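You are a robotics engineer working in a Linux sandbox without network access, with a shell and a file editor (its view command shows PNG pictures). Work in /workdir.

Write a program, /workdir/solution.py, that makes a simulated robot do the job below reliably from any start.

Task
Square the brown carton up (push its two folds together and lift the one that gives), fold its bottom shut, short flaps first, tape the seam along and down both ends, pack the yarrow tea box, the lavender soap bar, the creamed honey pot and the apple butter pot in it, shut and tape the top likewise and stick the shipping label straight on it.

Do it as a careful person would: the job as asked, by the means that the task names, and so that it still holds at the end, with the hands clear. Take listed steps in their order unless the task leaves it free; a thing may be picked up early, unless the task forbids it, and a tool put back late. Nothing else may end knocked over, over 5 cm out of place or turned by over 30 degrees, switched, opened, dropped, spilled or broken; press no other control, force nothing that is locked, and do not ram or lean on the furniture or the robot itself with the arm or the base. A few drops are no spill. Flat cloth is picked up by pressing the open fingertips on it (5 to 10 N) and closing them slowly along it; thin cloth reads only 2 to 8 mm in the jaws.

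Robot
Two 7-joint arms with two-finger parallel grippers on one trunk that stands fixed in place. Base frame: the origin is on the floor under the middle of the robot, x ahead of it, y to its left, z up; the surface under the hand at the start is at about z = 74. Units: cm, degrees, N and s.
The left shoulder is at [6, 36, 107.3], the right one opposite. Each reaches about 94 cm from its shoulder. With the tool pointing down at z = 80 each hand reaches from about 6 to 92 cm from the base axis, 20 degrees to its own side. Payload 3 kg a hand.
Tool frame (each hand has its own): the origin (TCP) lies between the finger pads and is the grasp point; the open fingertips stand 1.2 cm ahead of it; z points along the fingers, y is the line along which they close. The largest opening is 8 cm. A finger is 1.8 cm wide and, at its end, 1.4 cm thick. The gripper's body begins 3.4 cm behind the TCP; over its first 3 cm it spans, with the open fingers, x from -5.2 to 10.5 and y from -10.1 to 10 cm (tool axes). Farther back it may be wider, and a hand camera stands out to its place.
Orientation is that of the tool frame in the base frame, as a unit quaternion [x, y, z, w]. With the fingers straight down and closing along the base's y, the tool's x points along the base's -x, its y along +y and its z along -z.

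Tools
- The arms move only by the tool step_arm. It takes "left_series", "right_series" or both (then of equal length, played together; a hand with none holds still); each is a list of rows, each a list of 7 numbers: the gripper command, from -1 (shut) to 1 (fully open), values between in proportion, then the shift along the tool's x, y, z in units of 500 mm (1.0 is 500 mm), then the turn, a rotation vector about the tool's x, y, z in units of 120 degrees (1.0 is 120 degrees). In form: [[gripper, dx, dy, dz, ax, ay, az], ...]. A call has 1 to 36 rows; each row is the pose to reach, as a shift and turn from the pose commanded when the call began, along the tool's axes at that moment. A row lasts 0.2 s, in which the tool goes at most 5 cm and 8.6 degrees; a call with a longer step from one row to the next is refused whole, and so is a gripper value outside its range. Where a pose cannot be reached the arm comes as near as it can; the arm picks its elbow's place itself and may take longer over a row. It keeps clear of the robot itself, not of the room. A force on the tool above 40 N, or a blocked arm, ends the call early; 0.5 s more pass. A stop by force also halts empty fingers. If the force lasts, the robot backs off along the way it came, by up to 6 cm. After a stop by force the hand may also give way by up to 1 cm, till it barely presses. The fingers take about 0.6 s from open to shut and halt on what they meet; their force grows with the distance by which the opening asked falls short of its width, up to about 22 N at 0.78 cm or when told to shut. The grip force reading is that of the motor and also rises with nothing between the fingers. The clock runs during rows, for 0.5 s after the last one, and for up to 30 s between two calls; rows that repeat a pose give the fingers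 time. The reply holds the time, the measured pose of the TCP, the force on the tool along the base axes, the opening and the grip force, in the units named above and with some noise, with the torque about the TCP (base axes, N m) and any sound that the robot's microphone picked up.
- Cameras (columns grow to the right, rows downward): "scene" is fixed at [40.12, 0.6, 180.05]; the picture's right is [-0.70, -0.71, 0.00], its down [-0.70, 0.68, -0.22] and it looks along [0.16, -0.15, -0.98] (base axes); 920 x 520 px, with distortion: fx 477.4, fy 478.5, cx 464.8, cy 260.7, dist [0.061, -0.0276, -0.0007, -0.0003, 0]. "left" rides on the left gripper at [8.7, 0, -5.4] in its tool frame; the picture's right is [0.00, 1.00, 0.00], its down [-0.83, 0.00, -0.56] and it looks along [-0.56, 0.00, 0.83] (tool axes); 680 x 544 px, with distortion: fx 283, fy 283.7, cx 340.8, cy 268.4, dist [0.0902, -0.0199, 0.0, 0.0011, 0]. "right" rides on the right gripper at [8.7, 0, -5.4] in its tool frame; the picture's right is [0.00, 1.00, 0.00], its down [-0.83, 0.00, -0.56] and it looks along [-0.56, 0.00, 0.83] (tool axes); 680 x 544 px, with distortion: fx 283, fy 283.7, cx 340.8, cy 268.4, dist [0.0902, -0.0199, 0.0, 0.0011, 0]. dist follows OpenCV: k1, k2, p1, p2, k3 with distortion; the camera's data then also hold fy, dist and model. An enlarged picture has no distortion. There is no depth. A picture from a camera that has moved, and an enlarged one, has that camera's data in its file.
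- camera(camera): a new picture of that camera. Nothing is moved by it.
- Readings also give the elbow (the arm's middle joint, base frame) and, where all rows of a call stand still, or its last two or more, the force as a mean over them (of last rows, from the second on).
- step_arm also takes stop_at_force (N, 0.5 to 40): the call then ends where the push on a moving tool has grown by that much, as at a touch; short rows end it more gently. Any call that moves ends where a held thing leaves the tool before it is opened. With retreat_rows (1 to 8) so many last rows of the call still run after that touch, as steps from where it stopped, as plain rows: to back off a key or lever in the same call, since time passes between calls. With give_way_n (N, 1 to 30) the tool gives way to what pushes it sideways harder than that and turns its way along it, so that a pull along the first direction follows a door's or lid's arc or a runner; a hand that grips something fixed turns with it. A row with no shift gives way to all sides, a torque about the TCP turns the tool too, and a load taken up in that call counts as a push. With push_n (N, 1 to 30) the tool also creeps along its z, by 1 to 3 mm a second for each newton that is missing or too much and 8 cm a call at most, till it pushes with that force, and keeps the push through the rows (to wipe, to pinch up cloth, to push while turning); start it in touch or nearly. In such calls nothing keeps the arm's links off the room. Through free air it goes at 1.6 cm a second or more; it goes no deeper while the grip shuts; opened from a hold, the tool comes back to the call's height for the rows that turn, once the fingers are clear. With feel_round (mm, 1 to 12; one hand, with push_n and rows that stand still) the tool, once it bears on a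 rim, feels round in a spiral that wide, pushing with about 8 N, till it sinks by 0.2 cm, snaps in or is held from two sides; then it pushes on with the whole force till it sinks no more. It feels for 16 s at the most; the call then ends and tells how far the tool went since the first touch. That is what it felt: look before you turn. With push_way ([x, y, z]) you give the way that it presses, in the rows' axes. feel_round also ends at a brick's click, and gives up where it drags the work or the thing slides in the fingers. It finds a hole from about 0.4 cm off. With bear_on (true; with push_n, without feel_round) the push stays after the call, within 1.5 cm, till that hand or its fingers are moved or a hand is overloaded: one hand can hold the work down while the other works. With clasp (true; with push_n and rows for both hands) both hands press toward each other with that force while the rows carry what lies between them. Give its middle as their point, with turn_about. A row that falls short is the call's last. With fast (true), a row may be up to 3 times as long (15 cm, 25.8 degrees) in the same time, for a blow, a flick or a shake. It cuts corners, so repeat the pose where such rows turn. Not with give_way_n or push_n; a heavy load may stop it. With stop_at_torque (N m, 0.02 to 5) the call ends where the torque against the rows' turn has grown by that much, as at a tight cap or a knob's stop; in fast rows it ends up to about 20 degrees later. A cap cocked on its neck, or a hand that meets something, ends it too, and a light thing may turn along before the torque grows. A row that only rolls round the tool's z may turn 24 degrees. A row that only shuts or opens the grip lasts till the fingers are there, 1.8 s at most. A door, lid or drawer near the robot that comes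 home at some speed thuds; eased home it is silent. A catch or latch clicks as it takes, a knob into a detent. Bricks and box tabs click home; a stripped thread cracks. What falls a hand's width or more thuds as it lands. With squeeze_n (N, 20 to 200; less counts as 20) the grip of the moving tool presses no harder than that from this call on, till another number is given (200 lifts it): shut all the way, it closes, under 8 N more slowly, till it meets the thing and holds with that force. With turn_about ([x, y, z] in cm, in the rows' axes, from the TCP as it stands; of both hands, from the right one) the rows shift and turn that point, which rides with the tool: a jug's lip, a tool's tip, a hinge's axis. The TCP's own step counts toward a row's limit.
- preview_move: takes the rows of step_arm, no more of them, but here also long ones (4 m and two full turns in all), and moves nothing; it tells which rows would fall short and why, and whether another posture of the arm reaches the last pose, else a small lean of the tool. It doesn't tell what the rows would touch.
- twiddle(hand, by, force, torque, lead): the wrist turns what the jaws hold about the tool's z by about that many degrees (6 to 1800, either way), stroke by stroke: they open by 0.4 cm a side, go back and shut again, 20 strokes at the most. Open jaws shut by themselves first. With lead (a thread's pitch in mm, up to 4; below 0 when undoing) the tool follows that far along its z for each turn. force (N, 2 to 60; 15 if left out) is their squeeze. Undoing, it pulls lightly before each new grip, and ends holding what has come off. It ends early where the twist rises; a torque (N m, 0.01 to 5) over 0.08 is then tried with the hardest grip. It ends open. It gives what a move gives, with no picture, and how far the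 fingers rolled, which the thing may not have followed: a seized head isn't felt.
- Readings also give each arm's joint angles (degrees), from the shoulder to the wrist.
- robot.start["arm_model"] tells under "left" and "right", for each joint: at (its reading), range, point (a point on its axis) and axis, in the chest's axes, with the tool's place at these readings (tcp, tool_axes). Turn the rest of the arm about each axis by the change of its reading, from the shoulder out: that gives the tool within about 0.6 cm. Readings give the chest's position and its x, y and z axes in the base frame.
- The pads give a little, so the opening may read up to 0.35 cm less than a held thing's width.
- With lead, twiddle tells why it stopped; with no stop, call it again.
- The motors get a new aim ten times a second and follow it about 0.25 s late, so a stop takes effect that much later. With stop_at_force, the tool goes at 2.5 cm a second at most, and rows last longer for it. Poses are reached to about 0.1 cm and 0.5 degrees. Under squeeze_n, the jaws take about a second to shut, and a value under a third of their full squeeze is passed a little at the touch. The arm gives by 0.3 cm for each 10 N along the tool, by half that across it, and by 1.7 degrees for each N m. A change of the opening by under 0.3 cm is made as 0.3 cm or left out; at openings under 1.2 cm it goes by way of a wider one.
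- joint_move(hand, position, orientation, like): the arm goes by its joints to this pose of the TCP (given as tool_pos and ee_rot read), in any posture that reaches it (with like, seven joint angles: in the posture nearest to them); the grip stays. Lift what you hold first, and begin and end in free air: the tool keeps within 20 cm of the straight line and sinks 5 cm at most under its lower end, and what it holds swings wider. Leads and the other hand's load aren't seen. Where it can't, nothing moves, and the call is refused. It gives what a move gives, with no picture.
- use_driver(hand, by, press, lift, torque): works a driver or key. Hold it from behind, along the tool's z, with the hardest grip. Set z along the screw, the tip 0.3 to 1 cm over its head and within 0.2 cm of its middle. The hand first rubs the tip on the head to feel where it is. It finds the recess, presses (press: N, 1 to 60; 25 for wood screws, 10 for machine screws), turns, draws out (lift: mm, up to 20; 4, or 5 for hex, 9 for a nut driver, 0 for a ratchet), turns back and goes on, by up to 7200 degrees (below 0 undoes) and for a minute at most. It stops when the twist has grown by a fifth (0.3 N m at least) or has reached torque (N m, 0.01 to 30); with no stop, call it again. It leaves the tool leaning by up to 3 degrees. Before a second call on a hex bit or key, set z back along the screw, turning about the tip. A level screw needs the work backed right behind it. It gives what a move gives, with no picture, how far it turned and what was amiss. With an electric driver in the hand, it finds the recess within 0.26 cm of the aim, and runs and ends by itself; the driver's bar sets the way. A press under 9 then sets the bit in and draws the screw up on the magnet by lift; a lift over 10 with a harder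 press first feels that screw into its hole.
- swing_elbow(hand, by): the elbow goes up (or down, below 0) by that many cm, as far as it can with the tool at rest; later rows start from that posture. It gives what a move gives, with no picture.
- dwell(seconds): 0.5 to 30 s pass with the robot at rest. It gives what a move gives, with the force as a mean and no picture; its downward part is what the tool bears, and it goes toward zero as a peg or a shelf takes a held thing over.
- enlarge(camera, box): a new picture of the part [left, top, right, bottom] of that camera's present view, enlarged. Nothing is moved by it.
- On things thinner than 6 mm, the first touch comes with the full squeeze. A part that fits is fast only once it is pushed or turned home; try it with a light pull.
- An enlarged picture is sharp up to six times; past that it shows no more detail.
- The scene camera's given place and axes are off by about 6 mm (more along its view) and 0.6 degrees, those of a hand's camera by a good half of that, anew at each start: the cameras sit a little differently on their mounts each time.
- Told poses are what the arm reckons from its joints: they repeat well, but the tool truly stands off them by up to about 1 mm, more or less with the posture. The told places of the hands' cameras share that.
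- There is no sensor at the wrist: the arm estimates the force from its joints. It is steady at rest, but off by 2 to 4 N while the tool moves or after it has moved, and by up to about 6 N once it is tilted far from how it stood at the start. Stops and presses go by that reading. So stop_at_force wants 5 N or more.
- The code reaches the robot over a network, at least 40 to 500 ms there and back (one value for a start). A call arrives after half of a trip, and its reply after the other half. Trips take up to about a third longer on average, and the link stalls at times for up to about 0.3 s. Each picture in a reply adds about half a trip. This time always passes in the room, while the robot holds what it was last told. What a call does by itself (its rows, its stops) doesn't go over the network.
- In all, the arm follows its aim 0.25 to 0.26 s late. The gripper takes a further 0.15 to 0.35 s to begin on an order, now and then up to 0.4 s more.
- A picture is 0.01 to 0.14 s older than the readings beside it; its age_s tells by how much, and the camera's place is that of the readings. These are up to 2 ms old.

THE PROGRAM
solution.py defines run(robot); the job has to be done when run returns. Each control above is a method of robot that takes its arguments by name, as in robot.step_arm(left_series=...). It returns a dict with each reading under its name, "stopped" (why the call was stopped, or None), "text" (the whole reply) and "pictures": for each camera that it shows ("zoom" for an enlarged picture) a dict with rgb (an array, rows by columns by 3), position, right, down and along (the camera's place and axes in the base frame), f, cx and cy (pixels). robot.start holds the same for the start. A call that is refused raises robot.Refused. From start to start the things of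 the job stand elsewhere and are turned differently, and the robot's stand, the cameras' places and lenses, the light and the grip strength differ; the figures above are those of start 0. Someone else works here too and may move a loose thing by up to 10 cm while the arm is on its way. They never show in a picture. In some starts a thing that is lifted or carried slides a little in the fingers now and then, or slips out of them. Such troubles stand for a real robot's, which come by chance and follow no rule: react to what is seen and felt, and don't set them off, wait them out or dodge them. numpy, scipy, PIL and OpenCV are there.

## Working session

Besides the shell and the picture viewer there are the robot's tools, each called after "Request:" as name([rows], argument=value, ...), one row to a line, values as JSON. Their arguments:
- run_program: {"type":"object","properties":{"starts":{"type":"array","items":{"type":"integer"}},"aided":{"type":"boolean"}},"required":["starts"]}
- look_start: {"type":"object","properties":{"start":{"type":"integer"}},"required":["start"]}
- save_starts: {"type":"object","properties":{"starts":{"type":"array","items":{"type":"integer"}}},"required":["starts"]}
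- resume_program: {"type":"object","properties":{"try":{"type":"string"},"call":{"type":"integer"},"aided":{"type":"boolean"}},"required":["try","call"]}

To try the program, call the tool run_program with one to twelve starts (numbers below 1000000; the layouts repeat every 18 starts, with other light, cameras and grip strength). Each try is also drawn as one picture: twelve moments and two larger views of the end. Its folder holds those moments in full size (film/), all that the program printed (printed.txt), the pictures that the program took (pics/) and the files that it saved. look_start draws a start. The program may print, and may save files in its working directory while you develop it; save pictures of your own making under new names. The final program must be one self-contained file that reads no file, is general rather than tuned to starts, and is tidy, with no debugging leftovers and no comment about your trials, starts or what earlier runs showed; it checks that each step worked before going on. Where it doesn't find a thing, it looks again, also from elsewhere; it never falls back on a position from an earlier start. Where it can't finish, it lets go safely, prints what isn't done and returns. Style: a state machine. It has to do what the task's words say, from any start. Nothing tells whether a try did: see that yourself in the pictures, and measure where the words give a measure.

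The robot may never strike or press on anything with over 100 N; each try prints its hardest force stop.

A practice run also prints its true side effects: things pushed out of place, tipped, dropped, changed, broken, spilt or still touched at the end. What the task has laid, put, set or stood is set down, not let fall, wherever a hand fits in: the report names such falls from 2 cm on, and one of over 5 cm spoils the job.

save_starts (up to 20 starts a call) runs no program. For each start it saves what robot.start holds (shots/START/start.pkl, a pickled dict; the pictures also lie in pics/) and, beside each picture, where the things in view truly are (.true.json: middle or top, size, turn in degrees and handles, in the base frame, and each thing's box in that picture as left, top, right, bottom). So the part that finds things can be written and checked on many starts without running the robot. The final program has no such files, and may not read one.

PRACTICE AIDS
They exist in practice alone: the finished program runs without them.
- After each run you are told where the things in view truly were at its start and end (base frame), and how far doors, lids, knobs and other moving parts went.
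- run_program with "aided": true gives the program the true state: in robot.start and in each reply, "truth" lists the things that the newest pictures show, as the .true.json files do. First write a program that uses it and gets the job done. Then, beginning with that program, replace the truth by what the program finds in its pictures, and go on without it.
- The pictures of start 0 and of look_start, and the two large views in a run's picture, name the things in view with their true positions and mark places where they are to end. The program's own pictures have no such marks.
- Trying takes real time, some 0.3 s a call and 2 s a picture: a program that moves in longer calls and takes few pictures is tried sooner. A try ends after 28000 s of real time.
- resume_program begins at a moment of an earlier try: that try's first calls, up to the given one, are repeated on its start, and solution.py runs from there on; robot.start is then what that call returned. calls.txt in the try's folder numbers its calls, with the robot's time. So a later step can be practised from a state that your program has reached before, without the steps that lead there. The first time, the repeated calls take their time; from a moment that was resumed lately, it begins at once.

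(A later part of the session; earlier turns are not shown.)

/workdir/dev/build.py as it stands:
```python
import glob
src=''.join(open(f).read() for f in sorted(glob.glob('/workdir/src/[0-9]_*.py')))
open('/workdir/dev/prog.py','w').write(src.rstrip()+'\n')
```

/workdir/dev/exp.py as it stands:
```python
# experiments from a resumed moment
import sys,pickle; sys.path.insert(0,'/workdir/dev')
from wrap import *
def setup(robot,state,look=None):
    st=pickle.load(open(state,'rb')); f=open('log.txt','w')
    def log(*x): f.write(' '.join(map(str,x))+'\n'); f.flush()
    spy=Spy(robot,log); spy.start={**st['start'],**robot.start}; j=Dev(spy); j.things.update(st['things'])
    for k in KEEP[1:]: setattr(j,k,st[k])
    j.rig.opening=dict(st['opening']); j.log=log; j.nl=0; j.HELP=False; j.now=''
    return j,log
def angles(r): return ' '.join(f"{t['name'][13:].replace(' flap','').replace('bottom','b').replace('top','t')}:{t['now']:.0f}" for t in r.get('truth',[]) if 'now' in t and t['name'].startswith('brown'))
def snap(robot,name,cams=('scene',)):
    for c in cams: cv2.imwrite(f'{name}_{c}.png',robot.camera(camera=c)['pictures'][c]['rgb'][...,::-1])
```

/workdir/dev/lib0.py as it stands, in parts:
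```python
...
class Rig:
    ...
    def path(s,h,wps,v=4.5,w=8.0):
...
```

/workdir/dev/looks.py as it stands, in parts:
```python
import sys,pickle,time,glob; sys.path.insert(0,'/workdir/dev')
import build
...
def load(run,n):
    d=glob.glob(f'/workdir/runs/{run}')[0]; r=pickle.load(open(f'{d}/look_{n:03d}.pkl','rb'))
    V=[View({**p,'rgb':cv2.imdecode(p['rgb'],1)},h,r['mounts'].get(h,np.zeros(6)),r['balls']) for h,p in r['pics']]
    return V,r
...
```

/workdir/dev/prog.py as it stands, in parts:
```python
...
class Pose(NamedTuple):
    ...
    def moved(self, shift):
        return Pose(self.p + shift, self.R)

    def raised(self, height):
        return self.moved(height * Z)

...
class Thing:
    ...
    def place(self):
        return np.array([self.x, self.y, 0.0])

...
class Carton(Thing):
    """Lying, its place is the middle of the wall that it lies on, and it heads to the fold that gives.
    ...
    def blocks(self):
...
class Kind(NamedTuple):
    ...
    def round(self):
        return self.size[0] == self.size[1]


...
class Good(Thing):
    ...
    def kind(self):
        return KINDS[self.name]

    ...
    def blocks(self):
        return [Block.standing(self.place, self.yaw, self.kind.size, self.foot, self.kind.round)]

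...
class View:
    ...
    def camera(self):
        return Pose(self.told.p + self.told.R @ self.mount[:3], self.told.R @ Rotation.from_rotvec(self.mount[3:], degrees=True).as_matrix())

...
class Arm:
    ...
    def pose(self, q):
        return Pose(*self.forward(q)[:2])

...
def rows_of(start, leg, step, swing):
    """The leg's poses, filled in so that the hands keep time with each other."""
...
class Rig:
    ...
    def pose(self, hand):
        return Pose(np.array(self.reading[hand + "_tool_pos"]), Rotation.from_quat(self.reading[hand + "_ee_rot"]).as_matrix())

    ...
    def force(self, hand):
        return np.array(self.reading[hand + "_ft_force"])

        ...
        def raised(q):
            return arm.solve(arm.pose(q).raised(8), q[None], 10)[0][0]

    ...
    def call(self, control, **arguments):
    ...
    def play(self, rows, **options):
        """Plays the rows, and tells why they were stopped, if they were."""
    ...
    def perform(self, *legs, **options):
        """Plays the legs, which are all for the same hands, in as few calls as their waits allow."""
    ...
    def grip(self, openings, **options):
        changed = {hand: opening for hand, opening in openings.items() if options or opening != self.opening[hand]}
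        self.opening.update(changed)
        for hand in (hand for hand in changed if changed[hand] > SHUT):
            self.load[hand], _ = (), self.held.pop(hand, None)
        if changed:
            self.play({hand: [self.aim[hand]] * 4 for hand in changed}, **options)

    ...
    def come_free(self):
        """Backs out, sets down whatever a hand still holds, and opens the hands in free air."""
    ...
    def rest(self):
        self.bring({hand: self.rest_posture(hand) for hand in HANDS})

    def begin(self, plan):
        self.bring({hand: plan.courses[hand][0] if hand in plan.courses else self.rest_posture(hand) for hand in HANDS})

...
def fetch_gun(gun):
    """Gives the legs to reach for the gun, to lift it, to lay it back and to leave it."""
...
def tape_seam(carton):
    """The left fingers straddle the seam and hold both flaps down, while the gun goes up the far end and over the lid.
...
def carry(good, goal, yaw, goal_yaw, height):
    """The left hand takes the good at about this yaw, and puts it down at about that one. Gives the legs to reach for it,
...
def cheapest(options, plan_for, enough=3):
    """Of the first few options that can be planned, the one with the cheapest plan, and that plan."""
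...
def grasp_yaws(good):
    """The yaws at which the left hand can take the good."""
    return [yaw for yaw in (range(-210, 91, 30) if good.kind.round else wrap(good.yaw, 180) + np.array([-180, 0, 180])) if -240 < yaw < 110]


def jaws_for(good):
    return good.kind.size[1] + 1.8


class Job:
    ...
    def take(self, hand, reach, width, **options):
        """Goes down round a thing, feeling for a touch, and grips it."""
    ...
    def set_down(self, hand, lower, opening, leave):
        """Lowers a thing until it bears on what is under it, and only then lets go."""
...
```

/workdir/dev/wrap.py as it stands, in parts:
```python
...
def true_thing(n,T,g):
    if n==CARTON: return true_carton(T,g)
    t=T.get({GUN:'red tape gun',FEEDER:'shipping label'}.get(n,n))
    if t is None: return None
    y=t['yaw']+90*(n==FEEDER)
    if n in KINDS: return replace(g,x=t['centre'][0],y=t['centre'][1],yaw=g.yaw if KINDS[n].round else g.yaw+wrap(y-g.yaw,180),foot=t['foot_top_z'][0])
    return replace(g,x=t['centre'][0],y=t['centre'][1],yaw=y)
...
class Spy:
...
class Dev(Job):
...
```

```bash
cd /workdir; cat > solution.py <<'EOF'
import sys; sys.path.insert(0,'/workdir/dev')
from exp import *
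def run(robot):
    j,log=setup(robot,'/workdir/runs/055_start55/state_270.pkl')
    r=pickle.load(open('/workdir/runs/055_start55/look_048.pkl','rb'))
    rig=j.rig; rig.opening={LEFT:OPEN,RIGHT:SHUT}; c=r['things'][CARTON]; j.things[CARTON]=c; gun=j.things.pop(GUN)
    j.robot.log=lambda x:None
    t=tape_seam(c); rig.aim={h:t.hover[0].poses[h][-1] for h in HANDS}
    B=np.column_stack([c.ahead,c.aside,Z]); o=c.at(0,0,c.lid)
    def rep(tag):
        R=rig.reading; p=rig.pose(RIGHT)
        a=rig.aim[RIGHT]; T={x['name']:x for x in R.get('truth',[])}; g=T.get('red tape gun')
        gs=(np.round((np.array(g['centre'])-p.p)@p.R,1).tolist(),np.round((np.array(g['handles'][0])-p.p)@p.R,1).tolist(),g['foot_top_z'][0]) if g else ''
        log(tag,round(R['t']),'cmd',np.round((a.p+a.R@ROLLER-o)@B,1)[::2],'is',np.round((p.p+p.R@ROLLER-o)@B,1)[::2],'F',np.round(rig.force(RIGHT)@B,0)[::2],'M',np.round(np.array(R['right_moment'])@B,2)[1],'w',R['right_width'],gs,rig.sounds[7:]); rig.sounds=''
    rig.perform(*t.far_half); rep('far'); rig.grip({LEFT:4})
    rig.perform(*t.near_half[:2]); rep('past')
    for k in range(6):
        L=t.near_half[2]; rig.perform(replace(L,poses={h:[v[k]] for h,v in L.poses.items()})); rep(k)
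    rig.perform(t.cuts[0]); rep('cut'); rig.perform(*t.leave); rep('leave')
    lower=fetch_gun(gun)[2]
    rows=rows_of(rig.aim,lower[0],lower[0].step,lower[0].swing)
    try:
        for i in range(0,len(rows[RIGHT]),5):
            rig.play({h:v[i:i+5] for h,v in rows.items()}); rep(i)
        for k in range(6):
            rig.perform(Leg({RIGHT:[lower[0].poses[RIGHT][-1].raised(15),lower[0].poses[RIGHT][-1]]},1.5)); rep('updown')
    except Trouble as e: log(e); rep('lost')
EOF
cat > /tmp/v.py <<'EOF'
import sys,glob; sys.path.insert(0,'/workdir/dev')
from looks import *
for run in ('055_start47','055_start49','055_start55','055_start61'):
    for f in sorted(glob.glob(f'/workdir/runs/{run}/look_*.pkl')):
        r=pickle.load(open(f,'rb'))
        if r['state']=='tape' and GUN not in r['things'] and 'red tape gun' in r['T']:
            p=dict(r['pics'])['right']; C=np.column_stack([p[w] for w in('right','down','along')]); M=np.column_stack([[0,1,0],[-.83,0,-.56],[-.56,0,.83]]); R=C@M.T; o=np.array(p['position'])-R@[8.7,0,-5.4]
            g=r['T']['red tape gun']; print(run[-2:],f[-7:-4],np.round((g['centre']-o)@R,1),np.round((g['handles'][0]-o)@R,1))
        for n,t in r['things'].items():
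            if type(t) is HeldGood and n in r['T']: T=r['T'][n]; print(run[-2:],f[-7:-4],n[:6],np.round(np.array(T['centre'])-t.blocks()[0].centre,1),T.get('tilt'))
EOF
python3 /tmp/v.py; grep -A14 'pack call 245' runs/055_start49/log.txt | tail -6 | cut -c1-140
```

```text
47 018 [-3.2  1.6  1. ] [ 5.7 -0.1 -1.9]
47 022 [-3.   1.6  1.1] [ 5.9 -0.1 -1.8]
47 026 [-3.1  1.6  1.2] [ 5.8 -0.  -1.8]
47 030 [-2.9  1.6  1.1] [ 5.9 -0.  -1.9]
49 008 yarrow [-0.   0.  -0.1] 0
49 025 [-3.3  1.8  0.9] [ 5.7  0.1 -1.7]
49 029 [-3.3  1.8  0.8] [ 5.7  0.1 -1.7]
49 037 yarrow [ 0.1 -0.1 -0.3] 0
49 040 lavend [ 0.2 -0.1 -0.2] 0
49 046 creame [-0.1 -0.1  0. ] 0
49 049 apple  [-0.  0. -0.] 0
49 056 [-3.2  1.8  0.8] [ 5.8  0.1 -1.7]
55 004 yarrow [-0.  -0.1  0. ] 0
55 021 [-3.1  1.7  1.2] [ 5.7 -0.1 -1.8]
55 029 yarrow [0.  0.1 0. ] 0
55 035 lavend [ 0.  -0.1 -0.1] 0
55 038 creame [ 0.1 -0.1 -0.1] 1
55 041 apple  [-0.   0.1  0. ] 0
55 048 [-3.   1.6  1.1] [ 5.8 -0.1 -1.8]
61 006 yarrow [-0.  0.  0.] 0
    #254 t740 step_arm l4 lF[-1, -3, -1] w5.37 rF[-2, 0, 3] w7.99  
    #255 t742 step_arm l24 lF[-2, -1, -2] w3.38 rF[0, -2, 4] w7.99 stopped in row 6 (left hand): the held thing left the tool; the commanded
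  !! Lost: a thing has slipped out of the fingers
recover call 255 t742 real 1441
    #256 t744 step_arm l4 lF[-2, -1, -2] w8.01 rF[0, -2, 4] w7.99  
    #257 t747 joint_move left lF[-2, 1, -1] w8.01 rF[-1, -1, 3] w7.99  
```

Request:
resume_program(try="055_start55", call=286, aided=true)

```text
start 55: the program ran to its end; ended at 849 s after 26 calls; force stops 0; side effects: order gun is still touched; picture: runs/057_start55/film.png
truly, at the start (base frame, cm): brown carton middle [51.5, -18.8, 74.2], turned -82.0 degrees; yarrow tea box middle [70.3, -6.6, 75.8], turned 137.0 degrees; brown carton inside top [47.1, -19.4, 82.8], turned -82.0 degrees; lavender soap bar middle [57.5, 16.4, 75.3], turned -48.0 degrees; creamed honey pot middle [46.9, 6.4, 76.0], turned -151.0 degrees; apple butter pot middle [44.4, 19.4, 76.0], turned -18.0 degrees; shipping label middle [74.9, 18.7, 81.5], turned -59.0 degrees; brown carton back top flap middle [63.3, -34.2, 75.2], turned to 0.0 degrees (shut 90.0, open 0.0); brown carton back wall middle [54.0, -35.6, 75.2], turned to 178.0 degrees (shut 90.0, open 0.0); brown carton front top flap middle [60.8, -17.4, 74.2], turned to 0.0 degrees (shut 90.0, open 0.0); brown carton left top flap middle [59.9, -14.0, 74.9], turned to 0.0 degrees (shut 90.0, open 0.0); brown carton left wall middle [51.0, -15.3, 74.9], turned to 2.0 degrees (shut 90.0, open 0.0); brown carton back bottom flap middle [44.7, -37.0, 75.2], turned to 0.0 degrees (shut 90.0, open 0.0); brown carton front bottom flap middle [42.2, -20.2, 74.2], turned to 0.0 degrees (shut 90.0, open 0.0); brown carton left bottom flap middle [42.1, -16.6, 74.9], turned to 0.0 degrees (shut 90.0, open 0.0); carton leaflet middle [91.0, -26.4, 87.3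], turned -93.0 degrees
truly, at the end (base frame, cm): brown carton middle [54.0, -12.9, 79.2], turned 21.0 degrees; yarrow tea box middle [55.8, -18.2, 76.1], turned 111.0 degrees; lavender soap bar middle [55.9, -17.8, 79.2], turned 111.0 degrees; apple butter pot middle [58.9, -26.1, 80.5], turned 153.0 degrees; shipping label middle [74.9, 18.7, 81.5], turned -59.0 degrees; red tape gun middle [60.4, -59.6, 80.6], turned 11.0 degrees; brown carton front top flap middle [55.5, -16.9, 84.3], turned to 90.3 degrees (shut 90.0, open 0.0); brown carton right top flap middle [64.4, -18.2, 83.9], turned to 90.0 degrees (shut 90.0, open 0.0); brown carton back top flap middle [58.6, -25.1, 84.3], turned to 90.2 degrees (shut 90.0, open 0.0); brown carton left top flap middle [49.7, -23.8, 83.9], turned to 90.8 degrees (shut 90.0, open 0.0); brown carton right wall middle [68.5, -16.7, 79.2], turned to 89.8 degrees (shut 90.0, open 0.0); brown carton right bottom flap middle [64.4, -18.2, 74.5], turned to 89.7 degrees (shut 90.0, open 0.0); brown carton back wall middle [60.2, -29.1, 79.2], turned to 90.2 degrees (shut 90.0, open 0.0); brown carton left wall middle [45.7, -25.3, 79.2], turned to 89.8 degrees (shut 90.0, open 0.0); label feeder middle [77.1, 20.0, 77.7], turned -59.0 degrees; jar of quince middle [98.0, -58.0, 82.2], turned -86.0 degrees
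truly, parts that move: brown carton back top flap turns from 90 (shut) to 0 (open) degrees: 0 at the start, 0 to 90.3 on the way, 90.2 at the end; brown carton back wall turns from 90 (shut) to 0 (open) degrees: 178 at the start, 90.2 to 178 on the way, 90.2 at the end; brown carton front top flap turns from 90 (shut) to 0 (open) degrees: 0 at the start, 0 to 90.3 on the way, 90.3 at the end; brown carton left top flap turns from 90 (shut) to 0 (open) degrees: 0 at the start, 0 to 90.9 on the way, 90.8 at the end; brown carton left wall turns from 90 (shut) to 0 (open) degrees: 2 at the start, 2 to 89.8 on the way, 89.8 at the end; brown carton back bottom flap turns from 90 (shut) to 0 (open) degrees: 0 at the start, 0 to 90 on the way, 90 at the end; brown carton front bottom flap turns from 90 (shut) to 0 (open) degrees: 0 at the start, 0 to 0 on the way, 0 at the end; brown carton left bottom flap turns from 90 (shut) to 0 (open) degrees: 0 at the start, 0 to 89.7 on the way, 89.7 at the end
```

```bash
cd /workdir; cat runs/057*/log.txt
```

```text
far 779 cmd [3.5 0.6] is [3.5 0.7] F [ 0. -2.] M 0.26 w 2.18 ([-3.2, 1.7, 1.1], [5.7, -0.0, -1.9], 84.2) ripheard: rip, snap, rip
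past 789 cmd [-5.   0.6] is [-4.8  0.7] F [-1.  1.] M -0.19 w 2.18 ([-3.2, 1.8, 1.1], [5.7, 0.0, -1.9], 84.0) rip, rip, rip
0 793 cmd [-9.   0.6] is [-8.8  0.8] F [-0. -1.] M -0.29 w 2.18 ([-3.2, 1.7, 1.1], [5.7, 0.0, -1.8], 83.9) rip, rip
1 796 cmd [-12.4   0.7] is [-12.5   0.6] F [-0. -6.] M 0.46 w 2.18 ([-3.2, 1.7, 1.0], [5.7, 0.0, -1.8], 83.6) rip
2 798 cmd [-14.2   0.4] is [-14.1   0.4] F [ 1. -6.] M 0.37 w 2.18 ([-3.2, 1.7, 1.1], [5.7, 0.0, -1.9], 83.4) 
3 799 cmd [-14.2  -1.2] is [-14.2  -1.1] F [-1. -4.] M 0.33 w 2.18 ([-3.2, 1.7, 1.1], [5.7, -0.1, -1.8], 81.9) 
4 800 cmd [-13.1  -1.2] is [-13.3  -1.3] F [-3. -6.] M 0.65 w 2.18 ([-3.2, 1.7, 1.1], [5.6, 0.0, -1.9], 81.7) rip
5 802 cmd [-13.1  -5. ] is [-13.3  -5.1] F [-4. -6.] M 0.7 w 2.18 ([-3.2, 1.8, 1.0], [5.7, -0.1, -1.9], 77.9) 
cut 805 cmd [-13.1  -5. ] is [-13.4  -5.1] F [-4. -6.] M 0.87 w 2.18 ([-3.2, 1.7, 1.1], [5.7, 0.1, -1.8], 78.0) snap
leave 809 cmd [-16.   7.] is [-15.9   7. ] F [-1. -9.] M 0.24 w 2.18 ([-3.3, 1.7, 1.1], [5.7, 0.0, -1.8], 90.2) 
0 810 cmd [-11.2   8.3] is [-11.3   8.2] F [ 1. -6.] M 0.52 w 2.18 ([-3.3, 1.7, 1.1], [5.7, 0.1, -1.8], 90.6) 
5 812 cmd [-6.2 11.3] is [-6.3 11.3] F [ 0. -6.] M 0.36 w 2.18 ([-3.3, 1.8, 1.0], [5.7, 0.1, -1.9], 93.0) 
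10 814 cmd [-1.5 15.5] is [-1.5 15.4] F [ 1. -5.] M 0.23 w 2.18 ([-3.2, 1.7, 1.1], [5.6, 0.0, -1.8], 97.0) 
15 815 cmd [ 2.3 20. ] is [ 2.2 19.9] F [-0. -5.] M 0.16 w 2.18 ([-3.2, 1.7, 1.0], [5.6, -0.0, -1.8], 101.9) 
20 817 cmd [ 2.9 11.5] is [ 2.8 11.3] F [-0. -4.] M 0.24 w 2.18 ([-3.3, 1.7, 1.1], [5.7, -0.0, -1.9], 93.4) 
25 819 cmd [ 2.9 -0.4] is [ 2.9 -0.4] F [ 1. -4.] M 0.35 w 2.18 ([-3.2, 1.7, 1.0], [5.7, 0.0, -1.9], 81.7) 
30 820 cmd [ 2.9 -5.1] is [ 2.8 -5.1] F [-2. -4.] M 0.06 w 2.18 ([-3.2, 1.7, 1.0], [5.6, -0.1, -1.9], 76.9) 
updown 825 cmd [ 2.9 -5.1] is [ 2.8 -5. ] F [ 0. -5.] M 0.14 w 2.18 ([-3.3, 1.7, 1.1], [5.7, 0.0, -1.8], 77.0) 
updown 829 cmd [ 2.9 -5.1] is [ 2.9 -5.1] F [ 0. -4.] M 0.31 w 2.18 ([-3.2, 1.7, 1.1], [5.6, 0.0, -1.8], 76.9) 
updown 835 cmd [ 2.9 -5.1] is [ 2.8 -5.1] F [-1. -4.] M 0.13 w 2.18 ([-3.3, 1.7, 1.1], [5.7, -0.0, -1.9], 77.0) 
updown 839 cmd [ 2.9 -5.1] is [ 2.8 -5.1] F [ 1. -6.] M 0.26 w 2.18 ([-3.3, 1.7, 1.1], [5.7, -0.0, -1.9], 76.9) 
updown 844 cmd [ 2.9 -5.1] is [ 2.8 -5. ] F [ 1. -4.] M 0.29 w 2.18 ([-3.2, 1.7, 1.1], [5.6, -0.0, -1.8], 77.0) 
updown 848 cmd [ 2.9 -5.1] is [ 2.8 -5.1] F [-1. -5.] M 0.0 w 2.18 ([-3.3, 1.7, 1.0], [5.6, -0.0, -1.9], 76.9) 
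```

```bash
cd /workdir
grep -l "left the tool" runs/054*/log.txt runs/054*/printed.txt 2>/dev/null; cat > solution.py <<'EOF'
import sys; sys.path.insert(0,'/workdir/dev')
from exp import *
import glob
def run(robot):
    f=open('log.txt','w')
    def log(*x): f.write(' '.join(map(str,x))+'\n'); f.flush()
    spy=Spy(robot,lambda x:None); j=Dev(spy); j.log=log; j.nl=0; j.now='x'; rig=j.rig
    c0=[t for t in robot.start['truth'] if t['name']=='brown carton'][0]['centre']
    ws=[pickle.load(open(f,'rb'))[0] for f in glob.glob('/workdir/dev/worlds/world*.pkl')]
    th=min(ws,key=lambda w:np.linalg.norm(w[CARTON].place[:2]-c0[:2])); j.things.update(th); home=dict(th)
    def truth(n):
        for cam in ('scene','left','right'):
            T={t['name']:t for t in robot.camera(camera=cam).get('truth',[])}
            t=T.get({GUN:'red tape gun'}.get(n,n))
            if t: return t
    def update(n):
        t=truth(n)
        if not t: log('  unseen',n); return False
        j.things[n]=replace(j.things[n],x=t['centre'][0]+.3*(n==GUN),y=t['centre'][1]+.1*(n==GUN),yaw=t['yaw'])
        return t
    def inhand(n,h):
        t=truth(n); p=rig.pose(h)
        return (np.round((np.array(t['centre'])-p.p)@p.R,1).tolist(),t.get('tilt')) if t else None
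    bad=set()
    for k,n in enumerate([GUN,TEA,HONEY,GUN,SOAP,APPLE]*3):
        if n in bad: continue
        h=RIGHT if n==GUN else LEFT; phase='plan'; t0=spy.t
        try:
            if not update(n): rig.rest()
            if n==GUN:
                reach,lift,lower,leave=fetch_gun(j.things[GUN]); c=Carton(j.things[BENCH].x+17,-21,20,INVERTED,90); T=tape_seam(c); R=lambda L:[replace(l,poses={RIGHT:l.poses[RIGHT]}) for l in L]
                mid=R(T.hover)+R(T.far_half[:1])+R(T.leave[1:]); _,_,lower,leave=fetch_gun(home[GUN]); w,op=2.2,4.4
            else:
                g=j.things[n]; yaw,_=cheapest(grasp_yaws(g),lambda y:rig.plan(carry(g,g,y,y,9)[0],jaws_for(g),[n]),4)
                reach,lift,lower,leave=carry(g,home[n],yaw,yaw,23); top=lift[-1].poses[LEFT][-1]; mid=[Leg({LEFT:[top.moved(np.array([58,-15,0])-top.p*[1,1,0]),top]},3.5)]; w,op=g.kind.size[1],jaws_for(g)
            plan=rig.plan(reach+lift+mid+lower+leave,op,[n]); rig.grip({h:op}); rig.begin(plan); phase='take'
            j.take(h,reach,w,squeeze_n=20); t0=spy.t; phase='lift'; rig.perform(*lift); a=inhand(n,h)
            if n==GUN: rig.grip({h:SHUT},squeeze_n=200)
            phase='mid'; rig.perform(*mid); b=inhand(n,h); phase='lower'; j.set_down(h,lower,op,leave); j.things[n]=home[n]
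            if a and b and np.abs(np.array(a[0])-b[0]).max()>.3 or a and n!=GUN and a[1]>3: log(k,n[:6],'slid',a,b)
            elif k<6 and n==GUN: log(k,'gun',a)
        except Trouble as e:
            p=rig.pose(h).p; s=str(rig.reading['stopped'])[:18]; rig.come_free(); rig.call(robot.dwell,seconds=1.5); t=update(n)
            if phase=='plan': bad.add(n); continue
            log(k,n[:6],phase,f't{t0:.0f}+{spy.t-t0:.0f}',str(e)[:22],s,'at',p.round(),'->',t and (t['centre'],t['yaw'],t.get('tilt')))
            if not t or t.get('tilt',0)>10: bad.add(n)
    log('end',spy.t,bad)
EOF
```

```text
runs/054_start42/log.txt
runs/054_start42/printed.txt
```

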